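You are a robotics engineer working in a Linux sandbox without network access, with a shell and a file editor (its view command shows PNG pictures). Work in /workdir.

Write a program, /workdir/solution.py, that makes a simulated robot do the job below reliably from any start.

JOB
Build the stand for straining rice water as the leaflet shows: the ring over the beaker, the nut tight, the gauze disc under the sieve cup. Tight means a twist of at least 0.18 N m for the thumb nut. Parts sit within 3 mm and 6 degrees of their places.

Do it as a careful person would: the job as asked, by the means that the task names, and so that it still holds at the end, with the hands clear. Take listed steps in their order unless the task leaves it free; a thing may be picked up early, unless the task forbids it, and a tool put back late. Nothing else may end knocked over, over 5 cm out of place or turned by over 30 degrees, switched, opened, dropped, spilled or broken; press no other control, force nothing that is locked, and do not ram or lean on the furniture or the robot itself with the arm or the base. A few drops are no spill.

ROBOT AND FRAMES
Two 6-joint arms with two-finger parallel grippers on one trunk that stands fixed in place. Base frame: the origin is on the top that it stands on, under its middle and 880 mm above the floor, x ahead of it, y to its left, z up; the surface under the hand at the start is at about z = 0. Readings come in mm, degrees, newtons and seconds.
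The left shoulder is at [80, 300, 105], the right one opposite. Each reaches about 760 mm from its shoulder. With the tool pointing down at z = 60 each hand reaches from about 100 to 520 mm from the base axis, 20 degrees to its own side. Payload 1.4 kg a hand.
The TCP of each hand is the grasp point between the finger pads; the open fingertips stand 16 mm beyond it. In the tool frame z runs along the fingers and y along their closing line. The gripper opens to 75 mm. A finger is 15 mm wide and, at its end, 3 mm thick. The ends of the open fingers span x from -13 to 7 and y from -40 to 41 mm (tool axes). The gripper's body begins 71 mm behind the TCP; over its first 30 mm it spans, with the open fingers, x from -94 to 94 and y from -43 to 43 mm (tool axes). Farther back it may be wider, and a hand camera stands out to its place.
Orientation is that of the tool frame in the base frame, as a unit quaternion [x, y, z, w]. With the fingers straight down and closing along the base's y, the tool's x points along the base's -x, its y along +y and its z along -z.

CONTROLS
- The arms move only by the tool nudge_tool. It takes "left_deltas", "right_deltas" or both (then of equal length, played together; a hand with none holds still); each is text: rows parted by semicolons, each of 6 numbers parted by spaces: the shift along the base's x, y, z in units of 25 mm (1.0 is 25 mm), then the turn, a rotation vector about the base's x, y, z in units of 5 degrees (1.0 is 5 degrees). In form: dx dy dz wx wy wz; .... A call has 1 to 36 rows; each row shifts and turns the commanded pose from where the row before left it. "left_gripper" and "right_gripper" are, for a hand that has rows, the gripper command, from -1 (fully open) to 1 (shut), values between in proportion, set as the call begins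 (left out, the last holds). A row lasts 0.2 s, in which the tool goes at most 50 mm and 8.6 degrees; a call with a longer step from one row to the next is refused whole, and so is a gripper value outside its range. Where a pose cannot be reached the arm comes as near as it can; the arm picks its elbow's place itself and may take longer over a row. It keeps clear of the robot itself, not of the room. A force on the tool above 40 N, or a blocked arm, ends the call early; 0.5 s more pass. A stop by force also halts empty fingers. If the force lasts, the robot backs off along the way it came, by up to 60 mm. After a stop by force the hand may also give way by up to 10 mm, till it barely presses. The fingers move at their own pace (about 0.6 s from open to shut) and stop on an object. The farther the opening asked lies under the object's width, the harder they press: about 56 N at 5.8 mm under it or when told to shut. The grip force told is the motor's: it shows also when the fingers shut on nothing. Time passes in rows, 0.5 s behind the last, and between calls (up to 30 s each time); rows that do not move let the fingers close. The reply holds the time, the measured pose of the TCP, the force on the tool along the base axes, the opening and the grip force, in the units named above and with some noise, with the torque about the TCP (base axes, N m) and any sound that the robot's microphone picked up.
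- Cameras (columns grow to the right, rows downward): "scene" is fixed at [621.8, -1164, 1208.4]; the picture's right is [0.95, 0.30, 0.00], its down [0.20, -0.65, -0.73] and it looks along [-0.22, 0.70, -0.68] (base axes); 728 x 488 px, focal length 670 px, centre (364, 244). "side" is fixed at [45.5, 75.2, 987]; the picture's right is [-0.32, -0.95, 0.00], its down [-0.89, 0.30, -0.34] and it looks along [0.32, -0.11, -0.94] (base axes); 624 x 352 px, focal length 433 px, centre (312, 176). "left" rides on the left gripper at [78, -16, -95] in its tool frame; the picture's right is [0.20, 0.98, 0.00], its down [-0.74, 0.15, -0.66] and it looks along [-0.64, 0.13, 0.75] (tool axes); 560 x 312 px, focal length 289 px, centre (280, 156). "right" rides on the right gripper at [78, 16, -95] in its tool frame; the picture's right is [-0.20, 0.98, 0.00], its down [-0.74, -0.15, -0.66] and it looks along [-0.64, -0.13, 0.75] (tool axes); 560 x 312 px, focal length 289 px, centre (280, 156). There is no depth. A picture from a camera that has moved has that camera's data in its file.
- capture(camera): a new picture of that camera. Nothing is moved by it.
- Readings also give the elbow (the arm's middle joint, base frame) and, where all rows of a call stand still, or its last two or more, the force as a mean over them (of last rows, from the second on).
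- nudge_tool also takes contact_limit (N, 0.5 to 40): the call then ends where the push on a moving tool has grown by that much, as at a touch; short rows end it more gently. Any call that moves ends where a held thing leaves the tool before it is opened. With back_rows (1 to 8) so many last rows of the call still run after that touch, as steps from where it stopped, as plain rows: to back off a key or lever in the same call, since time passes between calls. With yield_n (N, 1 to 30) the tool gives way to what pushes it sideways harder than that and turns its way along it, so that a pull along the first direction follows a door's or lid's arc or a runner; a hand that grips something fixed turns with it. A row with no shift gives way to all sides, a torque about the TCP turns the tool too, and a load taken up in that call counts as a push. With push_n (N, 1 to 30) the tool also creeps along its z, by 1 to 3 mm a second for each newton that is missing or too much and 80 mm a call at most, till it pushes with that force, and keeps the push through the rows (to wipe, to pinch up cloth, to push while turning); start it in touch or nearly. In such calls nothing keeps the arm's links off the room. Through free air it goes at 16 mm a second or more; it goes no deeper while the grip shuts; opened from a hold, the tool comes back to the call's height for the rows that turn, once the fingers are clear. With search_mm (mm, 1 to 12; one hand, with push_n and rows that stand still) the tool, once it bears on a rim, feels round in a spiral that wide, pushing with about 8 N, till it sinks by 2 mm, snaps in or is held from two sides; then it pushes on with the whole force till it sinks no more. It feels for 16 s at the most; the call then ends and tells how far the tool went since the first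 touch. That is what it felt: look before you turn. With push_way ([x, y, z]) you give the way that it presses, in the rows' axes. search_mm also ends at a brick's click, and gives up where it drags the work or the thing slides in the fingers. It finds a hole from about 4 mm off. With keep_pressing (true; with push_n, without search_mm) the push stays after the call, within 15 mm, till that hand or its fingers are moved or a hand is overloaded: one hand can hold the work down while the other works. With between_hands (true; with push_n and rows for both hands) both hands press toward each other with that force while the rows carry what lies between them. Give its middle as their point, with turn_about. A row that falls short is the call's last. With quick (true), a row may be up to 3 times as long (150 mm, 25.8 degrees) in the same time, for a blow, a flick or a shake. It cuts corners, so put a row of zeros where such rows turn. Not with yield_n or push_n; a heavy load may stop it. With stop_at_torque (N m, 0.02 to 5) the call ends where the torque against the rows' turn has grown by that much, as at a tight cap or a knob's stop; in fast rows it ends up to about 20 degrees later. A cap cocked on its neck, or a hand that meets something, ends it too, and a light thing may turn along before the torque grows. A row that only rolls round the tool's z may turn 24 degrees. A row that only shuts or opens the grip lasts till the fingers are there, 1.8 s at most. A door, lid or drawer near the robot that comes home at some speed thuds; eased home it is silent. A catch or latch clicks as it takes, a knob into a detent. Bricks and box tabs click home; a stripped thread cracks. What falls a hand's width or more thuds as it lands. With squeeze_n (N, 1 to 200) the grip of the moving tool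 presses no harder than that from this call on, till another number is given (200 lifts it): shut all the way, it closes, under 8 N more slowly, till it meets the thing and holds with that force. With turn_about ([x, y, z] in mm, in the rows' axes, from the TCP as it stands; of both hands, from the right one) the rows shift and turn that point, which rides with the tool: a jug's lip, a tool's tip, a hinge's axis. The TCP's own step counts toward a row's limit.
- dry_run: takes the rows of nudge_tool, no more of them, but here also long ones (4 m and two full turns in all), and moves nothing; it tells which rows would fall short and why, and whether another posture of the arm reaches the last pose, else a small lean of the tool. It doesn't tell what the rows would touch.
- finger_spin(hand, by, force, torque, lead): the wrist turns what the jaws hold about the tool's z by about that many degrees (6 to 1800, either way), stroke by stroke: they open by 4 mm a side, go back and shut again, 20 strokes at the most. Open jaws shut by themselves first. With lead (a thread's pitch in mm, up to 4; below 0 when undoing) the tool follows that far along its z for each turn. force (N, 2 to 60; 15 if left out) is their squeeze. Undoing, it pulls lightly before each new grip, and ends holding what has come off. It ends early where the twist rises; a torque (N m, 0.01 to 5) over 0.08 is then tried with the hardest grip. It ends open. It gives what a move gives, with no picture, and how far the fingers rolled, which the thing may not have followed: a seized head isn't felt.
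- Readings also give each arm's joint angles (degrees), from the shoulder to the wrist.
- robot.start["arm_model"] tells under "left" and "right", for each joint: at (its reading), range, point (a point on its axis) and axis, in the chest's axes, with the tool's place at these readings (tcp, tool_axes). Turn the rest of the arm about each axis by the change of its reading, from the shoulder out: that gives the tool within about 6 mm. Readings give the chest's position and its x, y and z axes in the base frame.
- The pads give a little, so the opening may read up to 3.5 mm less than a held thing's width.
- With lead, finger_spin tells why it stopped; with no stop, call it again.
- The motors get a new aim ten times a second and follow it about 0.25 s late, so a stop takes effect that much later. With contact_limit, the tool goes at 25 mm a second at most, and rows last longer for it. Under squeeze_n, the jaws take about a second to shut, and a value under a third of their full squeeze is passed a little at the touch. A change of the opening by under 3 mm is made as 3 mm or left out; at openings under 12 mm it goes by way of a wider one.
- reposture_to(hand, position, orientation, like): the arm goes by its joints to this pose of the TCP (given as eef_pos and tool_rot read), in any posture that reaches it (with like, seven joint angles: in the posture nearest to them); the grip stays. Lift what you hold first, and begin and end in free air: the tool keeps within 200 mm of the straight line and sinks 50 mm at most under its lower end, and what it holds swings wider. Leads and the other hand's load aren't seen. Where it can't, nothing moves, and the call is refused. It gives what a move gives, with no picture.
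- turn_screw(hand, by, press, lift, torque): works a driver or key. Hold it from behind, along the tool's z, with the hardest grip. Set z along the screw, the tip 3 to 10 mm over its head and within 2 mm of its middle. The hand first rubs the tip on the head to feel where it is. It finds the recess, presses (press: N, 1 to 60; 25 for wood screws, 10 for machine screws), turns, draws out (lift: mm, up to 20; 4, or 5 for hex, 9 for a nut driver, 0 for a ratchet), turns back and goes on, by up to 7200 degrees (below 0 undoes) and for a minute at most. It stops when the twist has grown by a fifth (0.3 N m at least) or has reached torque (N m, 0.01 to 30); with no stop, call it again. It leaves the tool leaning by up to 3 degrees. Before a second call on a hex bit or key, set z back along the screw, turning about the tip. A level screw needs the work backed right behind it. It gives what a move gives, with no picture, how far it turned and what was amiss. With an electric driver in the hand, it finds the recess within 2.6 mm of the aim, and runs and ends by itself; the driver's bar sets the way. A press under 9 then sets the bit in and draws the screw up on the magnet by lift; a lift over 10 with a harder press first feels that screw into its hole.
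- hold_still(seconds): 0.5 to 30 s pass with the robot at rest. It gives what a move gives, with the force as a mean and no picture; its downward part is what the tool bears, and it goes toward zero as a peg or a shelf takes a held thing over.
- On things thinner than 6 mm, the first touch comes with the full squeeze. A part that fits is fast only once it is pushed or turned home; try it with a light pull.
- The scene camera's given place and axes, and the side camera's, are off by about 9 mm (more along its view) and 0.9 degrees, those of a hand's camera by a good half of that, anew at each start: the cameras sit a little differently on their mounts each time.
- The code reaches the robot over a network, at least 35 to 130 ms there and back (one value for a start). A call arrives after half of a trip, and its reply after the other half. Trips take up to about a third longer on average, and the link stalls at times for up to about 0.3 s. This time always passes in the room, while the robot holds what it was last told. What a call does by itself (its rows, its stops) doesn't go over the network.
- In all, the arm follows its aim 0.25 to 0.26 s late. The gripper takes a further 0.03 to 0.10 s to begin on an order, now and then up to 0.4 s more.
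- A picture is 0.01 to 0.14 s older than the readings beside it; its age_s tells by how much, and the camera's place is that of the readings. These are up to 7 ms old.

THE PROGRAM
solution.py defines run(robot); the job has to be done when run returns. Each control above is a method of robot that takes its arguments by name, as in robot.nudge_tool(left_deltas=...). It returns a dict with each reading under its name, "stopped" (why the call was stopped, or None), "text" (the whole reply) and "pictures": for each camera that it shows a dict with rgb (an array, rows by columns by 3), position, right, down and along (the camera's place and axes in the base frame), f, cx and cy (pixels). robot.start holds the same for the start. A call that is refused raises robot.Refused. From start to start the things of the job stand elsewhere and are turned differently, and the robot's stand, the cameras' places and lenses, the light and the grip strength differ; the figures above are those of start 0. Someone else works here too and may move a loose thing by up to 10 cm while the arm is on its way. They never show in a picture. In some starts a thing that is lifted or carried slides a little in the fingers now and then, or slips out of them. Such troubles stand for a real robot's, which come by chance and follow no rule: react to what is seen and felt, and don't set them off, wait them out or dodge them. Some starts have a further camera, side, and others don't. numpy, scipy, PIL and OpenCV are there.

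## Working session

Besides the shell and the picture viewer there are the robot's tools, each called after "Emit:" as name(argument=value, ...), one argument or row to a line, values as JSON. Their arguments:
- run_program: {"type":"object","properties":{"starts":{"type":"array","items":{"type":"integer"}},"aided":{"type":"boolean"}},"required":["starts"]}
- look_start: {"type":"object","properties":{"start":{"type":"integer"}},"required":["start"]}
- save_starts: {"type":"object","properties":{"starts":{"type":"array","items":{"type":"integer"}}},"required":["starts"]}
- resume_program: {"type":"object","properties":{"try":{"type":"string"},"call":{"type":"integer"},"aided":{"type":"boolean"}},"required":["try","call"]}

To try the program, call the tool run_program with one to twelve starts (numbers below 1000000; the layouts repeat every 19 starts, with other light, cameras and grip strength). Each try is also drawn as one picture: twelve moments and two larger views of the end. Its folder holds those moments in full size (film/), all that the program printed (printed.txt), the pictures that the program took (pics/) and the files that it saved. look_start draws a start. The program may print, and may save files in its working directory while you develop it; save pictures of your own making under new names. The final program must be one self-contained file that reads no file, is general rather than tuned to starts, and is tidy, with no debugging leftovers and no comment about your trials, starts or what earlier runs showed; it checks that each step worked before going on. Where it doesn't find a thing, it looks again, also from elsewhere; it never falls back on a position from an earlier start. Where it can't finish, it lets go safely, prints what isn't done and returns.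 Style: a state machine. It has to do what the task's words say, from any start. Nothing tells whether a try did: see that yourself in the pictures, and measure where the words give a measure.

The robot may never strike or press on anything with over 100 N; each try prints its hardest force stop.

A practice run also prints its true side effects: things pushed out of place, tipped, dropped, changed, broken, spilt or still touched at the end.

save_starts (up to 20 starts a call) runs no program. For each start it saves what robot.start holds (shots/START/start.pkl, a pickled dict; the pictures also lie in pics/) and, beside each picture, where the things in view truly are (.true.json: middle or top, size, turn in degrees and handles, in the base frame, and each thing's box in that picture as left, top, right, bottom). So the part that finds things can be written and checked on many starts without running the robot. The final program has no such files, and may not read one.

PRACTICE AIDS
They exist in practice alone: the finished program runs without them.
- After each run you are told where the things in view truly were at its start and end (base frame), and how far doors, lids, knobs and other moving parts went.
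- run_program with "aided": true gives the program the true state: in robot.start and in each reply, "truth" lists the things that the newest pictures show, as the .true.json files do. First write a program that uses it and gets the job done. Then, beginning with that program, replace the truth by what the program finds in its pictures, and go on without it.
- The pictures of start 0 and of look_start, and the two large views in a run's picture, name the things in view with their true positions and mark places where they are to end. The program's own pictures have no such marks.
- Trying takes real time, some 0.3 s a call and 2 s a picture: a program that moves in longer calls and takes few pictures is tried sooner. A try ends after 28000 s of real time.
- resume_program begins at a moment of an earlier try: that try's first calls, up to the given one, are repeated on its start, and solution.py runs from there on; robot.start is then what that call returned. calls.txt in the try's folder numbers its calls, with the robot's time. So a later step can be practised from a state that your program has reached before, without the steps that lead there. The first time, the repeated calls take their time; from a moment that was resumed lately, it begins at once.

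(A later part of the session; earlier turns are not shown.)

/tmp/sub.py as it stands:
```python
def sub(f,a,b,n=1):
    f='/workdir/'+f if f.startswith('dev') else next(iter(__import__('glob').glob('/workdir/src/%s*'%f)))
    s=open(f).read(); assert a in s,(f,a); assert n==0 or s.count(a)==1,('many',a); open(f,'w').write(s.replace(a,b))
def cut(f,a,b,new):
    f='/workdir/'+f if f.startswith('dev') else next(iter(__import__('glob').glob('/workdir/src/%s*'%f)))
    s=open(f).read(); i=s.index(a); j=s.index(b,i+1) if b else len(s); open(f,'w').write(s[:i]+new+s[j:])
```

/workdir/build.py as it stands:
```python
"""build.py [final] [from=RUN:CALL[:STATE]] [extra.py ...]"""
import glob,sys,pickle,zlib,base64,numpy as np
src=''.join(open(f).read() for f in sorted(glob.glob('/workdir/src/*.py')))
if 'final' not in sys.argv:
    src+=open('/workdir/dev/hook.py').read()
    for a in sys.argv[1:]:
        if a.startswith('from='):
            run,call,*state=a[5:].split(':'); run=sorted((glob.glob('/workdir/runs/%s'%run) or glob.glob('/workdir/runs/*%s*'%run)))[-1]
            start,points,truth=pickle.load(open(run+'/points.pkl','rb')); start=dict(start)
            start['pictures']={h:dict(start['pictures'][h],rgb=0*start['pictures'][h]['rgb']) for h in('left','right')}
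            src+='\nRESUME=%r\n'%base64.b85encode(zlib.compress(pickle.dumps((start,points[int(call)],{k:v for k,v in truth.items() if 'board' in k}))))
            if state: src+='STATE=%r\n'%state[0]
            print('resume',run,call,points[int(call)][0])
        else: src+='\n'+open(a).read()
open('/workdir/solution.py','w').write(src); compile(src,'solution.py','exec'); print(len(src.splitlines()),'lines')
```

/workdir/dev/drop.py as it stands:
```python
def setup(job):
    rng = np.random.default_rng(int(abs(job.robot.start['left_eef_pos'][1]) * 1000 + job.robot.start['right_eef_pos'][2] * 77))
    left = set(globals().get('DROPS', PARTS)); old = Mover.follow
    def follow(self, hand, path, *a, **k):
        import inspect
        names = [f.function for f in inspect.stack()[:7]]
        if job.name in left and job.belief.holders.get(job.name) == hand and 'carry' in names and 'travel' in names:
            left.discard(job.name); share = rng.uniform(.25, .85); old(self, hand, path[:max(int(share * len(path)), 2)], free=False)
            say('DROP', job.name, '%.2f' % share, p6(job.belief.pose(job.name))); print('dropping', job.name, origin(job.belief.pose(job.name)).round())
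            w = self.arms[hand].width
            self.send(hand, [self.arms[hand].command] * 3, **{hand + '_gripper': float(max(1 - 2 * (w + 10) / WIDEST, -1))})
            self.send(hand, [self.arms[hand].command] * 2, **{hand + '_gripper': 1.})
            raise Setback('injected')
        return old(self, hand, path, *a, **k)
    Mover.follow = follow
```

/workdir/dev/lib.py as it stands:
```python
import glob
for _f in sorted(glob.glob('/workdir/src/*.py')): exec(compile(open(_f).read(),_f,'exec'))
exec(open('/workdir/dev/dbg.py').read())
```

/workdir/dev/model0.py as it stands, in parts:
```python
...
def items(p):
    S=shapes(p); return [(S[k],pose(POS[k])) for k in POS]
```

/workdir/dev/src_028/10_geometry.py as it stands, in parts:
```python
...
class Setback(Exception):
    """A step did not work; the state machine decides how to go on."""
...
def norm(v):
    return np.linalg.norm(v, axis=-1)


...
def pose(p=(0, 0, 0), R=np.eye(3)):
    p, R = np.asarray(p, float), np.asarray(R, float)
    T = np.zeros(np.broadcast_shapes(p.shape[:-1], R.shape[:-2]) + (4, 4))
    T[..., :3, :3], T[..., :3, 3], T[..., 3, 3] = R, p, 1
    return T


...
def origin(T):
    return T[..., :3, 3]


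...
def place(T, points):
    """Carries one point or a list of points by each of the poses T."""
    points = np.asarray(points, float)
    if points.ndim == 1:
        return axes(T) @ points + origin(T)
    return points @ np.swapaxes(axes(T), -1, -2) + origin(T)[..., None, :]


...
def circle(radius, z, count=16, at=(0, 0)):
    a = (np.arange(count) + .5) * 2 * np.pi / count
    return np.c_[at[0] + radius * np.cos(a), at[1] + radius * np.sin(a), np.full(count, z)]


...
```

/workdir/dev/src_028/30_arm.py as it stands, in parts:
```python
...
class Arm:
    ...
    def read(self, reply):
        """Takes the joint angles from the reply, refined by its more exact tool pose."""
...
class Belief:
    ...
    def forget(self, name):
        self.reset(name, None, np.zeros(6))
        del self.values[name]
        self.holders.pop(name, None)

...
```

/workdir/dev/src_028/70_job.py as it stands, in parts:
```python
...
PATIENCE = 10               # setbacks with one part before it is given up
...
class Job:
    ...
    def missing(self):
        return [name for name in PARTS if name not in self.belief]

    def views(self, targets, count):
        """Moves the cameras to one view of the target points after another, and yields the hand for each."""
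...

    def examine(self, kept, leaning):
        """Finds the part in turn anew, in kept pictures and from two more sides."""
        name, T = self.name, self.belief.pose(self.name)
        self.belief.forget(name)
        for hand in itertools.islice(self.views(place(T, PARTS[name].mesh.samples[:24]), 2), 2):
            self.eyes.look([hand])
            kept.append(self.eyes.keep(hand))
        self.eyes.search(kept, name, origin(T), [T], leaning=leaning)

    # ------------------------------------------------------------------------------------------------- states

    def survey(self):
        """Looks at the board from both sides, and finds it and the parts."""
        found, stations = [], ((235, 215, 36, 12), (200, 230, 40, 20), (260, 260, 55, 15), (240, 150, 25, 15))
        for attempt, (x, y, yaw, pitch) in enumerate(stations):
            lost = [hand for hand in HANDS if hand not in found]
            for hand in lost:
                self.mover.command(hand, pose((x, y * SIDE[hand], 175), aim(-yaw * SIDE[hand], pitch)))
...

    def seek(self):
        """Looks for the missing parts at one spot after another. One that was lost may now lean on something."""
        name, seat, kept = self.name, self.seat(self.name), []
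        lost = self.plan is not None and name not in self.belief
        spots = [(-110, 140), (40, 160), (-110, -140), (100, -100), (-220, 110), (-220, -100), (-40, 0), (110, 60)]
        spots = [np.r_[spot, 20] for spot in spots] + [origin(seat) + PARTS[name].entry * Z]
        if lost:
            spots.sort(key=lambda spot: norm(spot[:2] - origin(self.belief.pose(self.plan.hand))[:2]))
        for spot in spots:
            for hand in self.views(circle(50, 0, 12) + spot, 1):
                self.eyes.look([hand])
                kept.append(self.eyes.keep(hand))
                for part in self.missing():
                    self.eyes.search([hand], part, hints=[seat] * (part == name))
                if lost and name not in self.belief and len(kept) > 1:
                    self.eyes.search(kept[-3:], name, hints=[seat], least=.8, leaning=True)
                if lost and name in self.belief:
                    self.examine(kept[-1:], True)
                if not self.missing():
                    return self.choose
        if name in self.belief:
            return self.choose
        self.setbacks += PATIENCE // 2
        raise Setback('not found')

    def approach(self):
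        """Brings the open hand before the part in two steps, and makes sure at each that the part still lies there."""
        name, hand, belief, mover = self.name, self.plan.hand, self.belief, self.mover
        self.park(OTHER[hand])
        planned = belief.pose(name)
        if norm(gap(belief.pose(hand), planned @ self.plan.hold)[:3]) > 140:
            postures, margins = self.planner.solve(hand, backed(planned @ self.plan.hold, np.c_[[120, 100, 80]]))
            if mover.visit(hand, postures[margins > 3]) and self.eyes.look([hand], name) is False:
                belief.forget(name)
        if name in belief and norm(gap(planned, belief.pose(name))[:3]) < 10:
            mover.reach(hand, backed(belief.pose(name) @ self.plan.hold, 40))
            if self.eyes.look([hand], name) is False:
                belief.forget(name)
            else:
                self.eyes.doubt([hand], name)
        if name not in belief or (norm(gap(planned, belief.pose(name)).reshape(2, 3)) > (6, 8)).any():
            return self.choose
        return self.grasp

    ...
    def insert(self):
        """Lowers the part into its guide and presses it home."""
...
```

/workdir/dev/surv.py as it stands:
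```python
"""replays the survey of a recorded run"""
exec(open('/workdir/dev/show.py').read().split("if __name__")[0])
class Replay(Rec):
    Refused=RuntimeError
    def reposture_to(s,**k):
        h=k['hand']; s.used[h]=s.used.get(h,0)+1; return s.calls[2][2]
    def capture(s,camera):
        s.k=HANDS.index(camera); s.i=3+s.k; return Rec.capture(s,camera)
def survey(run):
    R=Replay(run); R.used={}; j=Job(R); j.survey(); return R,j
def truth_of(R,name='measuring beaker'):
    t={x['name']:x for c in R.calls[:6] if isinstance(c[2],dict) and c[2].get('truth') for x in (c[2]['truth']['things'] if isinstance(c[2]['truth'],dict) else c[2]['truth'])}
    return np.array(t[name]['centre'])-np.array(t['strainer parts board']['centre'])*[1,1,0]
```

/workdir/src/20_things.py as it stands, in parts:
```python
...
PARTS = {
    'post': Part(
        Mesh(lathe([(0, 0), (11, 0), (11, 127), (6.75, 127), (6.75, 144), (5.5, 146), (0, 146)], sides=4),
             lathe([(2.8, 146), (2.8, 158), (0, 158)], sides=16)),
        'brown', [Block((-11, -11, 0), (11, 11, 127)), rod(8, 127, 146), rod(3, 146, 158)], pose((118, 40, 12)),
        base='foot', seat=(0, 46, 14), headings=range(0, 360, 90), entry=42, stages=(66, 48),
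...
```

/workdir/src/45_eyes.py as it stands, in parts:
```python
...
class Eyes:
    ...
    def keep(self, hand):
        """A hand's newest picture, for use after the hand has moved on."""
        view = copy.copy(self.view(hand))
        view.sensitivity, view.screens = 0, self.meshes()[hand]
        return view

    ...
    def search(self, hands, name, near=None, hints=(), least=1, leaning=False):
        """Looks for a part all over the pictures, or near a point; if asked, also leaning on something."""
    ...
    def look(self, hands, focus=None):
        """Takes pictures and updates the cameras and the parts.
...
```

```bash
cd /workdir; cat src/60_move.py; cat src/30_arm.py
```

```text
# ------------------------------------------------------------------------------------------------------ motion

def eased(count):
    """Shares of a way that start and end gently."""
    return (1 - np.cos(np.arange(1, count + 1) / count * np.pi)) / 2


class Mover:
    """Moves the arms in joint space, leading each joint by its friction."""
    SUBSETS = np.array(list(itertools.product((0, 1), repeat=6)))[1:]
    SCATTER = np.array([.08, .2, .3, .12, .08, .15])        # of the smallest step of each joint
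    REST = np.array([.55, .1, .05, .3, .55, .55])           # share of the lead that keeps a joint still

    def __init__(self, robot, arms, belief, planner):
        self.robot, self.arms, self.belief, self.planner = robot, arms, belief, planner

    def read(self, reply):
        for arm in self.arms.values():
            arm.read(reply)

    def command(self, hand, T):
        """Sets the commanded pose anew, in the base frame."""
        arm = self.arms[hand]
        self.read(self.robot.reposture_to(hand=hand, position=origin(T).tolist(), like=arm.posture,
                                          orientation=Rotation.from_matrix(axes(T)).as_quat().tolist()))
        arm.command, arm.rows_sent = arm.chain.solve(T, arm.reading)[0], 0

    def anchor(self, hand):
        """Takes up the command again from where the tool is, after the robot has changed it."""
        arm = self.arms[hand]
        arm.command = arm.reading.copy()
        with contextlib.suppress(self.robot.Refused):
            self.command(hand, arm.pose)
        arm.way = np.sign(arm.command - arm.reading)

    def refresh(self, hand):
        """Gives the command anew as a pose, so that the errors of many rows don't add up."""
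        if self.arms[hand].rows_sent > 10:
            with contextlib.suppress(self.robot.Refused):
                self.command(hand, self.arms[hand].chain.tool(self.holding_still(hand)))

    def send(self, hand, commands, **options):
        arm = self.arms[hand]
        rows = arm.rows(commands)
        for first in range(0, len(rows), 36):
            texts, ends = zip(*rows[first:first + 36])
            reply = self.robot.nudge_tool(**{hand + '_deltas': '; '.join(texts)}, **options)
            arm.command, arm.rows_sent = ends[-1], arm.rows_sent + len(ends)
            self.read(reply)
            if reply['stopped'] or 'out of reach' in reply['text']:
                self.anchor(hand)
                if 'stop_at_torque' in options and 'torque' in (reply['stopped'] or ''):
                    raise Resistance
                if reply['stopped']:
                    raise Setback(reply['stopped'])
                raise NoWay(f'the {hand} arm fell short')

    def holding_still(self, hand, share=REST):
        arm = self.arms[hand]
        return self.belief.joints(hand) - self.belief.bias(hand) + share * arm.lead(arm.sliding)

    def jaws(self, hand, opening, squeeze=None):
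        """Opens the fingers so far, or shuts them with that squeeze, with the arm's joints at rest."""
        options = {hand + '_gripper': float(1 - 2 * opening / WIDEST)}
        if squeeze:
            options['squeeze_n'] = squeeze
        if abs(self.holding_still(hand) - self.arms[hand].command).max() > 1:
            self.send(hand, [self.holding_still(hand)] * 2)
        self.send(hand, [self.arms[hand].command], **options)

    def effort(self, hand, joints, point, forces):
        """How far the commands must lead the joints for forces at a point of the tool."""
        base, chain = self.belief.values['base'], self.arms[hand].chain
        J = axes(base) @ chain.jacobian(joints, place(chain.tool(joints), point))[1][:3]
        return forces @ J / RAD / 1000 / STIFFNESS

    def follow(self, hand, path, free=True, force=0, **options):
        """Goes along true postures; in free air it learns the joints' friction from where they end."""
        arm, bias = self.arms[hand], self.belief.bias(hand)
        if free:
            self.refresh(hand)
        anchor = turning = self.belief.joints(hand)
        commands = []
        for i, joints in enumerate(path):
            ahead = path[min(i + 1, len(path) - 1)] - anchor
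            way = np.where(abs(ahead) > .12, np.sign(ahead), arm.way)
            turning, arm.way = np.where(way != arm.way, anchor, turning), way
            starting = (abs(anchor - turning) < .3) & (abs(path[-1] - turning) > .3) & (i < len(path) - 1)
            anchor = np.where((joints - anchor) * way > 0, joints, anchor)
            lead = arm.lead(arm.sliding * np.where(starting, arm.sticking, 1), joints)
            lead *= np.where(abs(path - turning).max(0) > .12, 1, self.REST)
            commands.append(anchor - bias + lead + self.effort(hand, joints, (0, 0, 0), -force * Z))
        self.send(hand, commands, **options)
        lags = arm.command + bias - self.belief.joints(hand)
        if free and abs(lags).max() > 5:
            self.anchor(hand)
            raise Setback(f'the {hand} arm is held up')
        for j in np.flatnonzero(free & (abs(anchor - turning) > 1.5)):
            side = int(arm.way[j] > 0)
            arm.sliding[side, j] += .3 * (np.clip(lags[j] / arm.lead()[j], .4, 2.2) - arm.sliding[side, j])

    def travel(self, hand, goal, pace=24):
        """Goes to a posture by a free way, at about that many mm a row."""
        corners = self.planner.route(hand, goal)
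        lengths = np.r_[0, np.cumsum(norm(np.diff(corners, axis=0) * [6, 6, 5, 4, 4, 4]))]
        marks = eased(int(lengths[-1] / pace) + 3) * lengths[-1]
        self.follow(hand, np.array([np.interp(marks, lengths, column) for column in corners.T]).T)

    def visit(self, hand, postures):
        """Goes to the first of the postures that there is a free way to; tells whether there is one."""
        for joints in postures:
            with contextlib.suppress(NoWay):
                self.travel(hand, joints)
                return True
        return False

    def reach(self, hand, goal, pace=24):
        joints, margin = self.planner.solve(hand, goal)
        if margin < 1:
            raise Setback(f'out of the {hand} arm\'s reach')
        self.travel(hand, joints, pace)

    def glide(self, hand, poses, **options):
        """Goes through tool poses, or as near to them as the joints' limits allow."""
        self.follow(hand, self.planner.solve(hand, poses, self.belief.joints(hand), 0)[0], **options)

    def line(self, hand, goal, pace=6, free=True):
        """Moves the tool straight to a pose."""
        tool = self.belief.pose(hand)
        step = gap(tool, goal)
        shares = eased(int(max(norm(step[:3]), 3 * norm(step[3:])) / pace) + 3)
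        self.glide(hand, moved(tool, np.outer(shares, step)), free=free)

    def swing(self, hand, centre, angle, goal=None, pace=8, **options):
        """Turns the tool about the upright through a point, blending into the goal if there is one."""
        shares = eased(int(abs(angle) / pace) + 2)
        turns = yawed(angle * shares, centre) @ pose(-centre)
        tool = self.belief.pose(hand)
        step = np.zeros(6) if goal is None else gap(tool, inverse(turns[-1]) @ goal)
        self.glide(hand, turns @ moved(tool, np.outer(shares, step)), **options)

    def jacobian(self, hand, key):
        """Shift of a point of the tool, and the tool's turn, for one degree of each joint."""
        base, chain, joints = self.belief.values['base'], self.arms[hand].chain, self.belief.joints(hand)
        J = chain.jacobian(joints, place(chain.tool(joints), key))[1]
        return np.vstack([axes(base) @ J[:3], axes(base) @ J[3:]])

    def miss(self, hand, goal, key):
        """The step that brings a point of the tool, and the tool's axes, to where they are at the goal."""
        tool = self.belief.pose(hand)
        return np.r_[place(goal, key) - place(tool, key), gap(tool, goal)[3:]]

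    def trim(self, hand, goal, key, weights, rounds=8):
        """Steps the fewest joints till each weighted miss is under 1; key is the tool's point that counts."""
        arm = self.arms[hand]
        for _ in range(rounds):
            before, miss = self.belief.joints(hand), weights @ self.miss(hand, goal, key)
            if abs(miss).max() < 1:
                return True
            self.refresh(hand)
            J = weights @ self.jacobian(hand, key) * self.SUBSETS[:, None]
            Jt = np.swapaxes(J, 1, 2)
            steps = np.linalg.solve(Jt @ J + .1 * np.eye(6), (Jt @ miss)[..., None])[..., 0]
            scatter = (norm(Jt) * (self.SCATTER + .2 * np.minimum(abs(steps), 1))) ** 2
            step = steps[np.argmin(norm((J @ steps[..., None])[..., 0] - miss) ** 2 + .5 * scatter.sum(1))]
            active, large = abs(step) > .02, abs(step) > .7
            arm.way = np.where(active, np.sign(step), arm.way)
            rest, slide = self.holding_still(hand), self.holding_still(hand, 1) + step
            kick = self.holding_still(hand, 0) + arm.lead(arm.sliding * arm.sticking) + np.where(large, step, 2 * step)
            commands = [np.where(large, kick, rest), np.where(large, slide, np.where(active, kick, rest)),
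                        np.where(large, slide, rest + step)]
            self.send(hand, commands + [rest + step] * int(large.any()))
            short = (before + step - self.belief.joints(hand)) * arm.way
            for j in np.flatnonzero(active):
                at, lead, stuck = (int(arm.way[j] > 0), j), abs(arm.lead()[j]), short[j] > .7 * abs(step[j])
                if stuck or not large[j]:
                    change = (np.clip(short[j], -.4, .25) + .2 * stuck) / lead / arm.sliding[at]
                    arm.sticking[at] = np.clip(arm.sticking[at] + change, .8, 2.4)
                else:
                    arm.sliding[at] = np.clip(arm.sliding[at] + .7 * min(short[j], .2) / lead, .4, 2.2)
        return abs(weights @ self.miss(hand, goal, key)).max() < 1

    def arc(self, hand, key):
        """How a point of the tool moves for each mm that the shoulder joint alone lowers it."""
        shift = self.jacobian(hand, key)[:3, 1]
        return shift / -shift[2]

    def dip(self, hand, key, depth, force):
        """Lowers the tool by the shoulder joint alone, so that the other joints' friction keeps its way exact.

        Tells whether it got that deep before the push rose to the force.
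        """
        arm = self.arms[hand]
        end = self.belief.joints(hand)[1] - depth / self.jacobian(hand, key)[2, 1]
        arm.way[1] = 1
        lead = arm.lead(arm.sliding)[1]
        most = 1.35 * lead + self.effort(hand, self.belief.joints(hand), key, -force * Z)[1]
        command = self.holding_still(hand)
        command[1] = self.holding_still(hand, .8)[1]
        for _ in range(12):
            left, here = end - self.belief.joints(hand)[1], self.holding_still(hand, 0)[1]
            if left < .1 or command[1] - here > most:
                break
            step = np.eye(6)[1] * np.clip(here + lead + left - command[1], .25, .7)
            self.send(hand, [command + step / 2, command + step])
            command = command + step
        return end - self.belief.joints(hand)[1] < .2

    def feel_in(self, hand, radius):
        """Lets the robot feel for a hole under what the hand holds."""
        self.read(self.robot.nudge_tool(**{hand + '_deltas': '0 0 0 0 0 0; 0 0 0 0 0 0'}, push_n=6,
                                        push_way=[0, 0, -1], search_mm=radius))
        self.anchor(hand)

    def press(self, hand, key, force, wiggle=0):
        """Pushes a point of the tool straight down for a moment, if asked with a sideways force that circles."""
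        arm = self.arms[hand]
        forces = np.outer([.35, .7, 1, 1], -force * Z)
        if wiggle:
            forces = np.vstack([forces, np.tile(circle(wiggle, -force, 6), (2, 1)), forces[-1]])
        sinking = np.linalg.lstsq(self.jacobian(hand, key), np.r_[-Z, 0, 0, 0], rcond=None)[0]
        arm.way = np.sign(sinking)
        start = self.holding_still(hand, ramp(abs(sinking), 0, .05))
        with contextlib.suppress(NoWay):
            self.send(hand, start + self.effort(hand, self.belief.joints(hand), key, forces))
        self.send(hand, [self.holding_still(hand, .3)] * 2)


# -------------------------------------------------------------------------------------------------------- arms

# how far a command leads a joint that slides down or up its range, and what each degree of the shoulder's lean adds
FRICTION = np.array([(.7, 1.15, 1.3, 1.45, 1, 1.05), (.55, 1.1, .9, 1.15, .8, .85)])
LOADING = np.array([0, .018, .004, 0, 0, 0])
STIFFNESS = np.array([80, 80, 80, 10, 10, 10]) * RAD      # N m a degree
PLAY, PLAY_WIDTH = np.array([.2, .03, .03, .05, .18, .1]), np.array([.22, 1, 1, 1, .7, .8])
WIDEST = 75
ELBOW = 30, 132         # straighter, the arm has no reach to spare; bent farther, the hand would meet its own arm


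class Chain:
    """Kinematics of an arm in the base frame, for one posture or many."""

    def __init__(self, model, chest):
        self.live = [i for i, (low, high) in enumerate(model['range']) if high > low]
        self.zero = np.array(model['at'])[self.live]
        self.low, self.high = np.array(model['range'])[self.live].T
        self.low[2], self.high[2] = ELBOW
        self.points = place(chest, np.array(model['point'])[self.live])
        self.axes = unit(np.array(model['axis'])[self.live]) @ axes(chest).T
        self.end = chest @ pose(model['tcp'], Rotation.from_matrix(np.transpose(model['tool_axes'])).as_matrix())

    def links(self, joints):
        R = turn(self.axes * (joints - self.zero)[..., None])
        links = pose(self.points - (R @ self.points[..., None])[..., 0], R)
        for i in range(1, 6):
            links[..., i, :, :] = links[..., i - 1, :, :] @ links[..., i, :, :]
        return links

    def tool(self, joints):
        return self.links(joints)[..., -1, :, :] @ self.end

    def jacobian(self, joints, point=None):
        """The tool's pose, and the shift of a point on it and its turn for one degree of each joint."""
        links = self.links(joints)
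        tool = links[..., -1, :, :] @ self.end
        spins = (axes(links) @ self.axes[..., None])[..., 0]
        pivots = (axes(links) @ self.points[..., None])[..., 0] + origin(links)
        levers = (origin(tool) if point is None else point)[..., None, :] - pivots
        return tool, np.swapaxes(np.concatenate([np.cross(spins, levers) * RAD, spins], -1), -1, -2)

    def solve(self, goals, start=None, leeway=30):
        """Joint angles nearest to tool poses, and by how many degrees they keep within the joints' limits."""
        joints = np.broadcast_to(self.zero if start is None else start, goals.shape[:-2] + (6,)).copy()
        weights, low, high = np.array([1, 1, 1, 3, 3, 3.]), self.low - leeway, self.high + leeway
        for _ in range(30):
            tool, J = self.jacobian(joints)
            miss, J = gap(tool, goals) * weights, J * weights[:, None]
            if abs(miss).max() < .01:
                break
            for _ in range(2 - bool(leeway)):
                Jt = np.swapaxes(J, -1, -2)
                step = np.linalg.solve(Jt @ J + .02 * np.eye(6), Jt @ miss[..., None])[..., 0]
                J = J * np.where(step > 0, joints < high, joints > low)[..., None, :]
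            step *= 25 / np.maximum(abs(step).max(-1, keepdims=True), 25)
            joints = np.clip(joints + step, low, high)
        margin = np.minimum(joints - self.low, self.high - joints).min(-1)
        return joints, np.where(norm(miss) < .5, margin, -99)


class Arm:
    """The readings of an arm and what it was last told."""

    def __init__(self, hand, start):
        self.hand = hand
        chest = pose(start['chest position'], Rotation.from_matrix(np.transpose(start['chest axes'])).as_matrix())
        self.chain = Chain(start['arm_model'][hand], chest)
        self.read(start)
        self.command = self.reading.copy()
        self.way, self.rows_sent = np.zeros(6), 0
        self.sliding, self.sticking = np.ones((2, 6)), np.full((2, 6), 1.3)

    def read(self, reply):
        """Takes the joint angles from the reply, refined by its more exact tool pose."""
        hand = self.hand
        self.pose = pose(reply[hand + '_eef_pos'], Rotation.from_quat(reply[hand + '_tool_rot']).as_matrix())
        self.posture = list(reply[hand + '_joint angles'])
        angles = np.array(self.posture)[self.chain.live]
        tool, J = self.chain.jacobian(angles)
        weights = 1 / np.array([.15, .15, .15, .07, .07, .07])
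        J, miss = J * weights[:, None], gap(tool, self.pose) * weights
        self.reading = angles + np.linalg.solve(J.T @ J + np.eye(6) / .11 ** 2, J.T @ miss)
        self.width = reply[hand + '_gripper_width']
        self.wrench = np.r_[reply[hand + '_force'], reply[hand + '_wrist_torque']]

    def preload(self):
        """The side of its backlash that each motor bears on, from -1 to 1."""
        return np.tanh((self.command - self.reading) / PLAY_WIDTH)

    def lead(self, factors=1, joints=None):
        """The friction of each joint along its present way, times the factors that were learnt for that way."""
        leads = (FRICTION + LOADING * (self.reading if joints is None else joints)[1]) * factors
        return self.way * np.where(self.way > 0, leads[1], leads[0])

    def rows(self, commands):
        """The joint commands as rows for nudge_tool, each with the command that it ends on."""
        rows, last = [], self.command
        for command in np.clip(commands, self.chain.low + .5, self.chain.high - .5):
            step = gap(*self.chain.tool(np.array([last, command])))
            count = int(max(norm(step[:3]) / 45, norm(step[3:]) / 7.8)) + 1
            joints = np.linspace(last, command, count + 1)
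            tools = self.chain.tool(joints)
            for step, end in zip(gap(tools[:-1], tools[1:]) / [25, 25, 25, 5, 5, 5], joints[1:]):
                rows.append((' '.join(f'{value:.5f}' for value in step), end))
            last = command
        return rows


# ------------------------------------------------------------------------------------------------------ belief

class Belief:
    """Gaussian estimate of the robot's place, the arms' and cameras' errors and the parts' poses.

    Each variable has six numbers. A pose comes with its sensitivity: its twist for a change of the variables.
    The pose of a held part is kept relative to the tool.
    """
    SLACK = np.array([.1, .15, .18, .25, .18, .12])

    def __init__(self, arms, start):
        self.arms = arms
        names = ['base', *itertools.product(HANDS, ('offset', 'slack', 'play', 'mount')), *PARTS]
        self.slots = {name: slice(6 * i, 6 * i + 6) for i, name in enumerate(names)}
        self.size = 6 * len(names)
        self.values, self.covariance, self.holders = {}, np.zeros((self.size, self.size)), {}
        self.seen_at = {hand: arm.reading for hand, arm in arms.items()}
        self.reset('base', pose((-360, 0, 0)), [150, 150, 2, .1, .1, 1.5])
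        for hand, arm in arms.items():
            self.reset((hand, 'offset'), np.zeros(6), [1, 1, 1.5, 2.5, 2.5, 2.5])
            self.reset((hand, 'slack'), np.zeros(6), self.SLACK)
            self.reset((hand, 'play'), PLAY.copy(), [.1, .06, .08, .15, .12, .1])
            mount = inverse(arm.pose) @ View(start['pictures'][hand]).pose
            self.reset((hand, 'mount'), mount, [4, 4, 5, .5, .5, .5])

    def __contains__(self, name):
        return name in self.values or name in FIXTURES

    def reset(self, name, value, spread):
        slot = self.slots[name]
        self.values[name], self.covariance[slot], self.covariance[:, slot] = value, 0, 0
        self.widen(name, spread)

    def widen(self, name, spread):
        self.covariance[self.slots[name], self.slots[name]] += np.diag(np.square(spread))

    def sway(self, names, pivot, spread):
        """Allows for parts to have turned together about a point."""
        modes = np.zeros((self.size, 3))
        for name in names:
            modes[self.slots[name]] = np.vstack([-skew(origin(self.values[name]) - pivot) * RAD, np.eye(3)])
        self.covariance += modes @ modes.T * spread ** 2

    def forget(self, name):
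        self.reset(name, None, np.zeros(6))
        del self.values[name]
        self.holders.pop(name, None)

    def shift(self, step):
        for name, value in self.values.items():
            part = step[self.slots[name]]
            self.values[name] = moved(value, part) if value.ndim == 2 else value + part

    def save(self):
        return dict(self.values), self.covariance.copy()

    def restore(self, saved):
        self.values, self.covariance = dict(saved[0]), saved[1].copy()

    @contextlib.contextmanager
    def supposing(self, poses):
        """Takes parts to stand at other poses for a while."""
        values, self.values = self.values, {**self.values, **dict(poses)}
        try:
            yield
        finally:
            self.values = values

    def drift(self, hand):
        """Lets the posture-bound share of an arm's error fade and renew as far as the arm has moved."""
        travel = abs(self.arms[hand].reading - self.seen_at[hand])
        self.seen_at[hand] = self.arms[hand].reading
        keep, slot = np.exp(-(travel + travel.max()) / 120), self.slots[hand, 'slack']
        self.values[hand, 'slack'] = self.values[hand, 'slack'] * keep
        self.covariance[slot] *= keep[:, None]
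        self.covariance[:, slot] *= keep
        self.widen((hand, 'slack'), self.SLACK * np.sqrt(1 - keep ** 2) + .05 * ramp(travel, 0, .3))

    def bias(self, hand):
        return self.values[hand, 'offset'] + self.values[hand, 'slack']

    def joints(self, hand):
        arm = self.arms[hand]
        return arm.reading + self.bias(hand) - self.values[hand, 'play'] * arm.preload()

    def link(self, name, parent=None):
        outer, sensitivity = parent or (np.eye(4), np.zeros((6, self.size)))
        T, own = outer @ self.values[name], np.zeros((6, self.size))
        R = axes(outer)
        own[:, self.slots[name]] = np.block([[R, skew(origin(T)) @ R * RAD], [np.zeros((3, 3)), R * RAD]])
        return T, sensitivity + own

    def tool(self, hand):
        arm, (base, sensitivity) = self.arms[hand], self.link('base')
        tool, J = arm.chain.jacobian(self.joints(hand), origin(inverse(base)))
        J = np.vstack([axes(base) @ J[:3], axes(base) @ J[3:] * RAD])
        for kind, factor in (('offset', 1), ('slack', 1), ('play', -arm.preload())):
            sensitivity[:, self.slots[hand, kind]] = J * factor
        return base @ tool, sensitivity

    def camera(self, hand):
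        return self.link((hand, 'mount'), self.tool(hand))

    def observe(self, hand, T):
        """Kalman update from a rough pose of a camera."""
        camera, S = self.camera(hand)
        H = np.vstack([S[:3] - skew(origin(camera)) @ S[3:], S[3:] / RAD])
        gain = np.linalg.solve(H @ self.covariance @ H.T + np.diag([9, 9, 9, .5, .5, .5]), H @ self.covariance).T
        self.shift(gain @ gap(camera, T))
        self.covariance = self.covariance - gain @ H @ self.covariance

    def body(self, name):
        if name in FIXTURES:
            return FIXTURES[name].home, np.zeros((6, self.size))
        if name in HANDS:
            return self.tool(name)
        return self.link(name, self.tool(self.holders[name]) if name in self.holders else None)

    def pose(self, name):
        return self.body(name)[0]

    def attach(self, name, hand):
        self.reset(name, inverse(self.pose(hand)) @ self.pose(name), [1.5, 1, 1.5, 2, 2, 2])
        self.holders[name] = hand

    def detach(self, name):
        self.reset(name, self.pose(name), [1.5, 1.5, 1.5, 2, 2, 2])
        del self.holders[name]
```

```bash
cd /workdir; cp -r src dev/src_029; cat dev/sub.py; cat > /tmp/e1.py <<'EOF'
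exec(open('/workdir/dev/sub.py').read())
cut('70','    def seek(self):','    def approach(self):','''    def seek(self):
        """Looks for the missing parts at one spot after another, for a lost one first where it was last."""
        name, seat = self.name, self.seat(self.name)
        lost = name not in self.belief and name in self.belief.last_places
        spots = [(-110, 140), (40, 160), (-110, -140), (100, -100), (-220, 110), (-220, -100), (-40, 0), (110, 60)]
        spots = [np.r_[spot, 20] for spot in spots] + [origin(seat) + PARTS[name].entry * Z]
        if lost:
            last = self.belief.last_places[name]
            spots.sort(key=lambda spot: norm(spot[:2] - last[:2]))
            spots.insert(int(norm(last[:2] - origin(seat)[:2]) < 40), np.r_[last[:2], 20])
        for spot in spots:
            kept = self.pictures(circle(60, 0, 12) + spot)
            for part in self.missing() if kept else ():
                self.eyes.search(kept, part, spot, [seat] * (part == name), leaning=lost and part == name)
            if lost and name in self.belief:
                self.examine(kept, True)
            if not self.missing():
                return self.choose
        if name in self.belief:
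            return self.choose
        self.setbacks += PATIENCE // 2
        raise Setback('not found')

''')
cut('70','    def examine(self, kept, leaning):','    # ---------------------------------------------------------------------------------------------'+'---- states','''    def pictures(self, targets):
        """Pictures of the target points from two sides."""
        kept = []
        for hand in itertools.islice(self.views(targets, 2), 2):
            self.eyes.look([hand])
            kept.append(self.eyes.keep(hand))
        return kept

    def examine(self, kept, leaning):
        """Finds the part in turn anew, in kept pictures and from two more sides."""
        name, T = self.name, self.belief.pose(self.name)
        self.belief.forget(name)
        kept = kept + self.pictures(place(T, PARTS[name].mesh.samples[:24]))
        self.eyes.search(kept, name, origin(T), [T], leaning=leaning)

''')
sub('30','''    def forget(self, name):
        self.reset''','''    def forget(self, name):
        self.last_places[name] = place(self.pose(name), PARTS[name].mesh.centre)
        self.reset''')
sub('30','''        self.seen_at = {hand: arm.reading for hand, arm in arms.items()}
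''','''        self.seen_at, self.last_places = {hand: arm.reading for hand, arm in arms.items()}, {}
''')
EOF
python3 /tmp/e1.py; sed -n '/def pictures/,/def choose/p' src/70_job.py; grep -n "forget" src/*.py
```

```text
def sub(f,a,b,n=1):
    f='/workdir/'+f if f.startswith('dev') else next(iter(__import__('glob').glob('/workdir/src/%s*'%f)))
    s=open(f).read(); assert a in s,(f,a); assert n==0 or s.count(a)==1,('many',a); open(f,'w').write(s.replace(a,b))
def cut(f,a,b,new):
    f='/workdir/'+f if f.startswith('dev') else next(iter(__import__('glob').glob('/workdir/src/%s*'%f)))
    s=open(f).read(); i=s.index(a); j=s.index(b,i+1) if b else len(s); open(f,'w').write(s[:i]+new+s[j:])
    def pictures(self, targets):
        """Pictures of the target points from two sides."""
        kept = []
        for hand in itertools.islice(self.views(targets, 2), 2):
            self.eyes.look([hand])
            kept.append(self.eyes.keep(hand))
        return kept

    def examine(self, kept, leaning):
        """Finds the part in turn anew, in kept pictures and from two more sides."""
        name, T = self.name, self.belief.pose(self.name)
        self.belief.forget(name)
        kept = kept + self.pictures(place(T, PARTS[name].mesh.samples[:24]))
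        self.eyes.search(kept, name, origin(T), [T], leaning=leaning)

    # ------------------------------------------------------------------------------------------------- states

    def survey(self):
        """Looks at the board from both sides, and finds it and the parts."""
        found, stations = [], ((235, 215, 36, 12), (200, 230, 40, 20), (260, 260, 55, 15), (240, 150, 25, 15))
        for attempt, (x, y, yaw, pitch) in enumerate(stations):
            lost = [hand for hand in HANDS if hand not in found]
            for hand in lost:
                self.mover.command(hand, pose((x, y * SIDE[hand], 175), aim(-yaw * SIDE[hand], pitch)))
            for hand in lost:
                self.eyes.capture(hand)
                if not attempt:
                    self.eyes.find_fingers(hand)
            for hand in lost + lost[:-1]:
                if hand not in found and self.eyes.find_board(hand, 60 if found else 192):
                    found.append(hand)
        if not found:
            print('the parts board is not found')
            return self.report
        for name in PARTS:
            self.eyes.search(found, name)
        if not self.missing() and origin(self.belief.pose('nut'))[0] > 130:     # too far off to tell how it lies
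            self.name = 'nut'
            self.examine([self.eyes.keep(hand) for hand in found], False)
        return self.seek if self.missing() else self.choose

    def choose(self):
src/30_arm.py:155:    def forget(self, name):
src/70_job.py:154:        self.belief.forget(name)
src/70_job.py:200:            self.belief.forget(name)
src/70_job.py:235:                belief.forget(name)
src/70_job.py:239:                belief.forget(name)
src/70_job.py:414:            belief.forget(name)
src/70_job.py:458:            self.belief.forget(name)
src/70_job.py:486:            self.belief.forget(name)
```

```bash
cd /workdir; cat dev/survall.py | head -40; cat dev/plantest.py | head -30; ls runs | tail -30
```

```text
exec(open('/workdir/dev/surv.py').read())
np.set_printoptions(precision=0,suppress=True,linewidth=200)
TN={'post': 'square post', 'cone': 'filter cone', 'lid': 'sieve lid', 'nut': 'thumb nut', 'disc': 'gauze disc', 'ring': 'ring arm', 'cup': 'sieve cup', 'beaker': 'measuring beaker'}
for run in sum((sorted(glob.glob('/workdir/runs/%s_*'%a)) for a in sys.argv[1:]),[]):
    R,j=survey(run); out=[]
    for n in PARTS:
        try: t=truth_of(R,TN[n])
        except KeyError: continue
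        if n not in j.belief: out.append(n+' missing'); continue
        e=place(j.belief.pose(n),PARTS[n].mesh.centre)-t
        if norm(e)>4: out.append('%s %s'%(n,e))
    B=inverse(j.belief.values["base"]); print(os.path.basename(run),R.used,origin(B),"%.1f"%rotvec(axes(B))[2],out)
exec(open('dev/lib.py').read())
import json,os
N={'square post':('post',79),'filter cone':('cone',46),'sieve lid':('lid',15.5),'thumb nut':('nut',8),'gauze disc':('disc',9),'ring arm':('ring',10),'sieve cup':('cup',17),'measuring beaker':('beaker',42.5)}
def truth(s):
    t={}
    for c in('side','left','right','scene'):
        try: t.update({x['name']:x for x in json.load(open('shots/%d/pics/000_%s.true.json'%(s,c)))['things']})
        except FileNotFoundError: pass
    return t
def make(s):
    st=pickle.load(open('shots/%d/start.pkl'%s,'rb')); t={**truth(s+19),**truth(s)}
    class R: start=st
    j=Job(R); b=np.array(t['strainer parts board']['centre'])*[1,1,0]; j.belief.reset('base',pose(-b),np.ones(6))
    for k,(n,dz) in N.items():
        if PARTS[n].home is not None: T=PARTS[n].home
        else:
            x=t[k]; c=np.array(x['centre'])-b; R_=turn(x['yaw']*Z*(n=='cup'))
            if x['tilt']>60: R_=turn({4:183,15:179,18:16}[s]*Z)@PARTS[n].rests[1]
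            elif x['tilt']>5: R_=turn(-x['tilt']*Y)
            T=pose(c-R_@PARTS[n].mesh.centre,R_)
        j.belief.reset(n,T,np.ones(6))
    for h in HANDS: j.eyes.views[h]=View(st['pictures'][h])
    return j,b
def put(j,h,q): j.arms[h].reading=q.copy(); j.arms[h].command=q.copy()
def bear(T): return np.arctan2(-T[1,0]+T[1,2]*0,-T[0,0])/RAD
def show(j,p,n):
    T=j.belief.pose(n)@p.hold; g=j.goal()@p.hold
    return '%s %s%d:%d>%d'%(n[:4],p.hand[0],tilt(p.hold@pose(R=np.diag([-1,1,-1.]))).round(),bear(T).round(),bear(g).round())
def trial(j,verbose=True):
    out=[]; tries=0
024_start5
024_start7
024_start9
025_start19
025_start23
025_start24
025_start27
025_start29
025_start30
026_start31
026_start32
026_start33
026_start34
026_start36
026_start37
027_start18
027_start2
027_start20
027_start22
027_start26
027_start35
027_start37
027_start44
027_start9
028_start38
028_start40
028_start43
028_start45
028_start50
028_start56
```

```bash
cd /workdir; export OMP_NUM_THREADS=1 OPENBLAS_NUM_THREADS=1; python3 build.py; (timeout 550 python3 dev/survall.py 027 028 > /tmp/sv.txt 2>&1 &) ; timeout 550 python3 dev/plantest.py 2>&1 | cut -c1-230 | tail -22; cat /tmp/sv.txt
```

```text
2435 lines
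0 [385.  -5.] post l35:0>0 | beak r35:60>60 | ring l35:0>0 | nut r15:30>30 STOP[ -70. -100.] t0 | nut l30:-45>-45 | cone l45:-30>-45 | disc r30:45>45 | cup l30:-60>-120 STOP[-80. 130.] t0 | cup r35:60>30 | lid l45:-122>-60 23s
1 [385.  -5.] post l35:0>0 | beak r35:60>60 | ring l35:0>0 | nut r35:15>30 | cone l45:-30>-45 | disc r30:45>45 | cup l30:-60>-120 STOP[-80. 130.] t0 | cup r35:60>30 | lid l45:-60>-60 17s
2 [335. -55.] post r30:0>0 | beak r35:60>60 | ring r35:0>0 | nut r25:30>45 | cone l45:-45>-45 | disc r30:45>45 | cup r5:60>45 STOP[-80. 130.] t0 | cup r30:105>30 | lid l45:-60>-60 17s
3 [385.  -5.] post l35:0>0 | beak r35:60>60 | ring l35:0>0 | nut l30:-60>-60 | cone l45:-30>-45 | disc r30:45>45 | cup l30:-60>-120 STOP[-80. 130.] t0 | cup r35:60>30 | lid l40:-89>-45 17s
4 [385.  -5.] post l35:0>0 | beak r75:3>45 STOP[-70. 160.] t88 | beak l45:-121>0 | ring l35:0>0 | nut r20:30>30 STOP[-100.  120.] t0 | nut r35:60>60 | cone l45:-30>-45 | disc r30:45>45 | cup l30:-60>-120 STOP[-80. 130.] t0 | cup r
5 [385.  45.] post l30:0>0 | beak r35:60>60 | ring l30:0>0 | nut r25:30>30 STOP[-70. -90.] t0 | nut l25:-30>-30 | cone l40:-30>-30 | disc l30:-75>-45 | cup r30:45>60 STOP[-80. 130.] t0 | cup l35:45>-60 | lid l40:-60>-45 19s
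6 [385.  -5.] post l35:0>0 | beak r35:60>60 | ring l35:0>0 | nut r20:30>30 STOP[-100.  120.] t0 | nut r35:60>60 | cone l45:-30>-45 | disc r30:45>45 | cup l30:-60>-120 STOP[-80. 130.] t0 | cup r35:60>30 | lid l45:-45>-45 22s
7 [335. -55.] post r30:0>0 | beak r35:60>60 | ring r35:0>0 | nut r25:15>45 | cone l45:-45>-45 | disc r30:75>45 | cup r5:60>45 STOP[-80. 130.] t0 | cup r30:105>30 | lid l45:-45>-45 18s
8 [385.  -5.] post l35:0>0 | beak r35:60>60 | ring l35:0>0 | nut r20:30>30 STOP[ -70. -100.] t0 | nut l30:-45>-45 | cone l45:-30>-45 | disc r30:45>45 | cup l30:-60>-120 STOP[-80. 130.] t0 | cup r35:60>30 | lid l40:-104>-45 23s
9 [335.  -5.] post l25:0>0 | beak r35:60>60 | ring r35:90>90 | nut l30:-75>-60 | cone l40:-30>-45 | disc r30:45>45 | cup r0:45>-30 STOP[-80. 130.] t0 | cup r30:60>45 | lid l40:-119>-60 20s
10 [335.  -5.] post l25:0>0 | beak r35:60>60 | ring r35:90>90 | nut l30:-90>-60 | cone l40:-30>-45 | disc r30:45>45 | cup r35:-37>45 | lid l40:-60>-60 15s
11 [385.  95.] post l25:0>0 | beak r35:60>60 | ring r25:0>0 STOP[ 100. -100.] t0 | ring l30:0>0 | nut l30:-60>-45 | cone l35:-30>-30 | disc l30:-75>-45 | cup l40:30>-60 | lid l35:-45>-45 16s
12 [385.  45.] post l30:0>0 | beak r35:60>60 | ring l30:0>0 | nut r20:30>30 STOP[-70. -80.] t0 | nut l25:-45>-30 | cone l40:-30>-30 | disc l30:-45>-45 | cup r30:45>60 STOP[-80. 130.] t0 | cup l35:45>-60 | lid l40:-45>-45 22s
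13 [335. -55.] post r30:0>0 | beak r35:60>60 | ring r35:0>0 | nut r25:60>45 | cone l45:-45>-45 | disc r30:45>45 | cup r5:60>45 STOP[-80. 130.] t0 | cup r30:105>30 | lid l45:-133>-60 19s
14 [335.  45.] post l25:0>0 | beak r40:60>60 | ring l25:0>0 | nut l25:-60>-45 | cone l35:-30>-45 | disc r30:45>45 | cup l35:30>-60 | lid l35:-45>-45 13s
15 [385.  45.] post l30:0>0 | beak l115:6>82 STOP[-89. 171.] t88 | beak l50:-93>0 | ring l30:0>0 | nut l25:-60>-30 | cone l40:-30>-30 | disc r35:45>45 | cup r30:45>60 STOP[-80. 130.] t0 | cup l35:45>-60 | lid l40:-45>-45 25s
16 [385.  -5.] post l35:0>0 | nut r20:45>45 STOP[-70. 120.] t0 | beak r35:75>60 | ring l35:0>0 | nut r35:45>45 | cone l45:-30>-45 | disc l35:-90>-45 | cup l30:-60>-120 STOP[-80. 130.] t0 | cup r35:60>30 | lid l45:-60>-60 24s
17 [385.  -5.] post l35:0>0 | beak r35:60>60 | ring l35:0>0 | nut r20:30>30 STOP[ -60. -100.] t0 | nut l30:-45>-45 | cone l45:-30>-45 | disc r30:45>45 | cup l30:-60>-120 STOP[-80. 130.] t0 | cup r35:60>30 | lid l45:-60>-60 19s
18 [385. -55.] post r35:0>0 | nut r115:16>45 STOP[-86. 104.] t90 | beak r35:60>60 | ring r40:0>0 | nut l60:45>-30 | cone l50:-30>-45 | disc r30:45>45 | cup r0:45>-30 STOP[-80. 130.] t0 | cup r35:45>30 | lid l50:-45>-45 25s
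Traceback (most recent call last):
  File "/workdir/dev/survall.py", line 5, in <module>
    R,j=survey(run); out=[]
        ~~~~~~^^^^^
  File "<string>", line 10, in survey
  File "/workdir/src/70_job.py", line 181, in survey
    self.examine([self.eyes.keep(hand) for hand in found], False)
    ~~~~~~~~~~~~^^^^^^^^^^^^^^^^^^^^^^^^^^^^^^^^^^^^^^^^^^^^^^^^^
  File "/workdir/src/70_job.py", line 155, in examine
    kept = kept + self.pictures(place(T, PARTS[name].mesh.samples[:24]))
                  ~~~~~~~~~~~~~^^^^^^^^^^^^^^^^^^^^^^^^^^^^^^^^^^^^^^^^^
  File "/workdir/src/70_job.py", line 146, in pictures
    for hand in itertools.islice(self.views(targets, 2), 2):
                ~~~~~~~~~~~~~~~~^^^^^^^^^^^^^^^^^^^^^^^^^^^
  File "/workdir/src/70_job.py", line 128, in views
    self.park(OTHER[hand])
    ~~~~~~~~~^^^^^^^^^^^^^
  File "/workdir/src/70_job.py", line 92, in park
    self.mover.visit(hand, [joints])
    ~~~~~~~~~~~~~~~~^^^^^^^^^^^^^^^^
  File "/workdir/src/60_move.py", line 115, in visit
    self.travel(hand, joints)
    ~~~~~~~~~~~^^^^^^^^^^^^^^
  File "/workdir/src/60_move.py", line 109, in travel
    self.follow(hand, np.array([np.interp(marks, lengths, column) for column in corners.T]).T)
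    ~~~~~~~~~~~^^^^^^^^^^^^^^^^^^^^^^^^^^^^^^^^^^^^^^^^^^^^^^^^^^^^^^^^^^^^^^^^^^^^^^^^^^^^^^^
  File "/workdir/src/60_move.py", line 95, in follow
    self.send(hand, commands, **options)
    ~~~~~~~~~^^^^^^^^^^^^^^^^^^^^^^^^^^^
  File "/workdir/src/60_move.py", line 49, in send
    reply = self.robot.nudge_tool(**{hand + '_deltas': '; '.join(texts)}, **options)
            ^^^^^^^^^^^^^^^^^^^^^
AttributeError: 'Replay' object has no attribute 'nudge_tool'
```

```bash
cd /workdir; export OMP_NUM_THREADS=1 OPENBLAS_NUM_THREADS=1; cat dev/surv.py | head -20; sed -i "1a Job.examine=lambda *a: None" dev/survall.py; (timeout 550 python3 dev/survall.py 027 > /tmp/sv.txt 2>&1 &) ; timeout 550 python3 dev/survall.py 028 026; sleep 5; cat /tmp/sv.txt
```

```text
"""replays the survey of a recorded run"""
exec(open('/workdir/dev/show.py').read().split("if __name__")[0])
class Replay(Rec):
    Refused=RuntimeError
    def reposture_to(s,**k):
        h=k['hand']; s.used[h]=s.used.get(h,0)+1; return s.calls[2][2]
    def capture(s,camera):
        s.k=HANDS.index(camera); s.i=3+s.k; return Rec.capture(s,camera)
def survey(run):
    R=Replay(run); R.used={}; j=Job(R); j.survey(); return R,j
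def truth_of(R,name='measuring beaker'):
    t={x['name']:x for c in R.calls[:6] if isinstance(c[2],dict) and c[2].get('truth') for x in (c[2]['truth']['things'] if isinstance(c[2]['truth'],dict) else c[2]['truth'])}
    return np.array(t[name]['centre'])-np.array(t['strainer parts board']['centre'])*[1,1,0]
028_start38 {'left': 1, 'right': 1} [393.  -6.  -0.] -0.3 ['ring missing']
028_start40 {'left': 1, 'right': 1} [336. -54.   0.] 0.6 []
028_start43 {'left': 1, 'right': 1} [394.  46.   0.] -0.3 ['beaker missing']
028_start45 {'left': 1, 'right': 1} [332. -54.   1.] -0.8 []
028_start50 {'left': 1, 'right': 1} [395.  47.   1.] 0.5 []
028_start56 {'left': 1, 'right': 1} [392. -53.   0.] -0.3 ['nut [-7. -2.  6.]']
026_start31 {'left': 1, 'right': 1} [394.  47.   1.] 0.3 []
026_start32 {'left': 1, 'right': 1} [341. -54.  -0.] 1.5 ['lid missing']
026_start33 {'left': 1, 'right': 1} [345.  42.   0.] 0.1 ['beaker missing', 'cup [-21.  22.  -0.]']
026_start34 {'left': 1, 'right': 1} [388.  42.   0.] -1.6 ['beaker missing']
026_start36 {'left': 1, 'right': 1} [388.  -9.   0.] -1.2 []
026_start37 {'left': 1, 'right': 1} [392. -53.   0.] -0.2 []
027_start18 {'left': 1, 'right': 1} [393. -53.   0.] -0.2 []
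027_start2 {'left': 1, 'right': 1} [336. -54.   0.] 0.6 ['lid missing']
027_start20 {'left': 1, 'right': 1} [398.  -3.   1.] -0.5 []
027_start22 {'left': 1, 'right': 1} [384.  -4.  -0.] 0.4 []
027_start26 {'left': 1, 'right': 1} [332. -55.   0.] -0.8 []
027_start35 {'left': 1, 'right': 1} [385.  -4.   0.] -0.1 []
027_start37 {'left': 1, 'right': 1} [392. -53.   0.] -0.3 ['nut [-7. -3.  6.]']
027_start44 {'left': 1, 'right': 1} [386.  -5.  -0.] -0.6 []
027_start9 {'left': 1, 'right': 1} [334.  -5.  -0.] 0.1 ['beaker missing']
```

```bash
cd /workdir; cat > /tmp/e2.py <<'EOF'
exec(open('/workdir/dev/sub.py').read())
sub('70','''            for part in self.missing() if kept else ():
                self.eyes.search(kept, part, spot, [seat] * (part == name), leaning=lost and part == name)
            if lost and name in self.belief:
                self.examine(kept, True)
''','''            for part in self.missing() if kept else ():
                if part != name or not lost:
                    self.eyes.search(kept, part)
                elif self.eyes.search(kept, name, spot, [seat], leaning=True):
                    self.examine(kept, True)
''')
EOF
python3 /tmp/e2.py; echo "DROPS=['cone','disc','cup','lid']" > dev/d_late.py; echo "DROPS=['beaker','ring','nut']" > dev/d_early.py; python3 build.py dev/drop.py dev/d_late.py; cat S; cat L
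```

```text
2454 lines
#!/usr/bin/env python3
"""S RUN: one-screen digest of each start of a run"""
import glob,sys,re
for d in sorted(glob.glob('/workdir/runs/%s_*'%sys.argv[1])):
    print('#',d.split('/')[-1], ' | '.join(l.strip()[:110] for l in open(d+'/printed.txt')))
    try: lines=open(d+'/log.txt').read().splitlines()
    except: continue
    out=[]
    for l in lines:
        l=re.sub(r' +',' ',l.strip()).replace('[ ','[').replace(' ]',']')
        m=re.match(r'(\d+) DONE (\w+) (\[.*?\])',l)
        if m: out.append('%s %s%s'%(m[1],m[2],m[3].replace('. ',' ').replace('.]',']')))
        elif re.match(r'\d+ == (recover|seek|set_down|abandon)',l): out.append(l.split(' [')[0].replace('== ','').upper())
        elif 'SOUND' in l or 'REFUSED' in l or ('STOPPED' in l and 'torque grew' not in l): out.append(l[:120])
    print('  ','; '.join(out))
#!/bin/bash
# L RUN FROM TO [width]: compact log
d=$(ls -d /workdir/runs/$1 2>/dev/null || ls -d /workdir/runs/*$1* | tail -1)
awk -v a=${2:-0} -v b=${3:-99999} '$1>=a && $1<=b' $d/log.txt | sed 's/  */ /g; s/\[ /[/g; s/ \]/]/g; s/\. / /g; s/\.\]/]/g; s/-0\([] ]\)/0\1/g; s/np.float64//g' | cut -c1-${4:-170}
```

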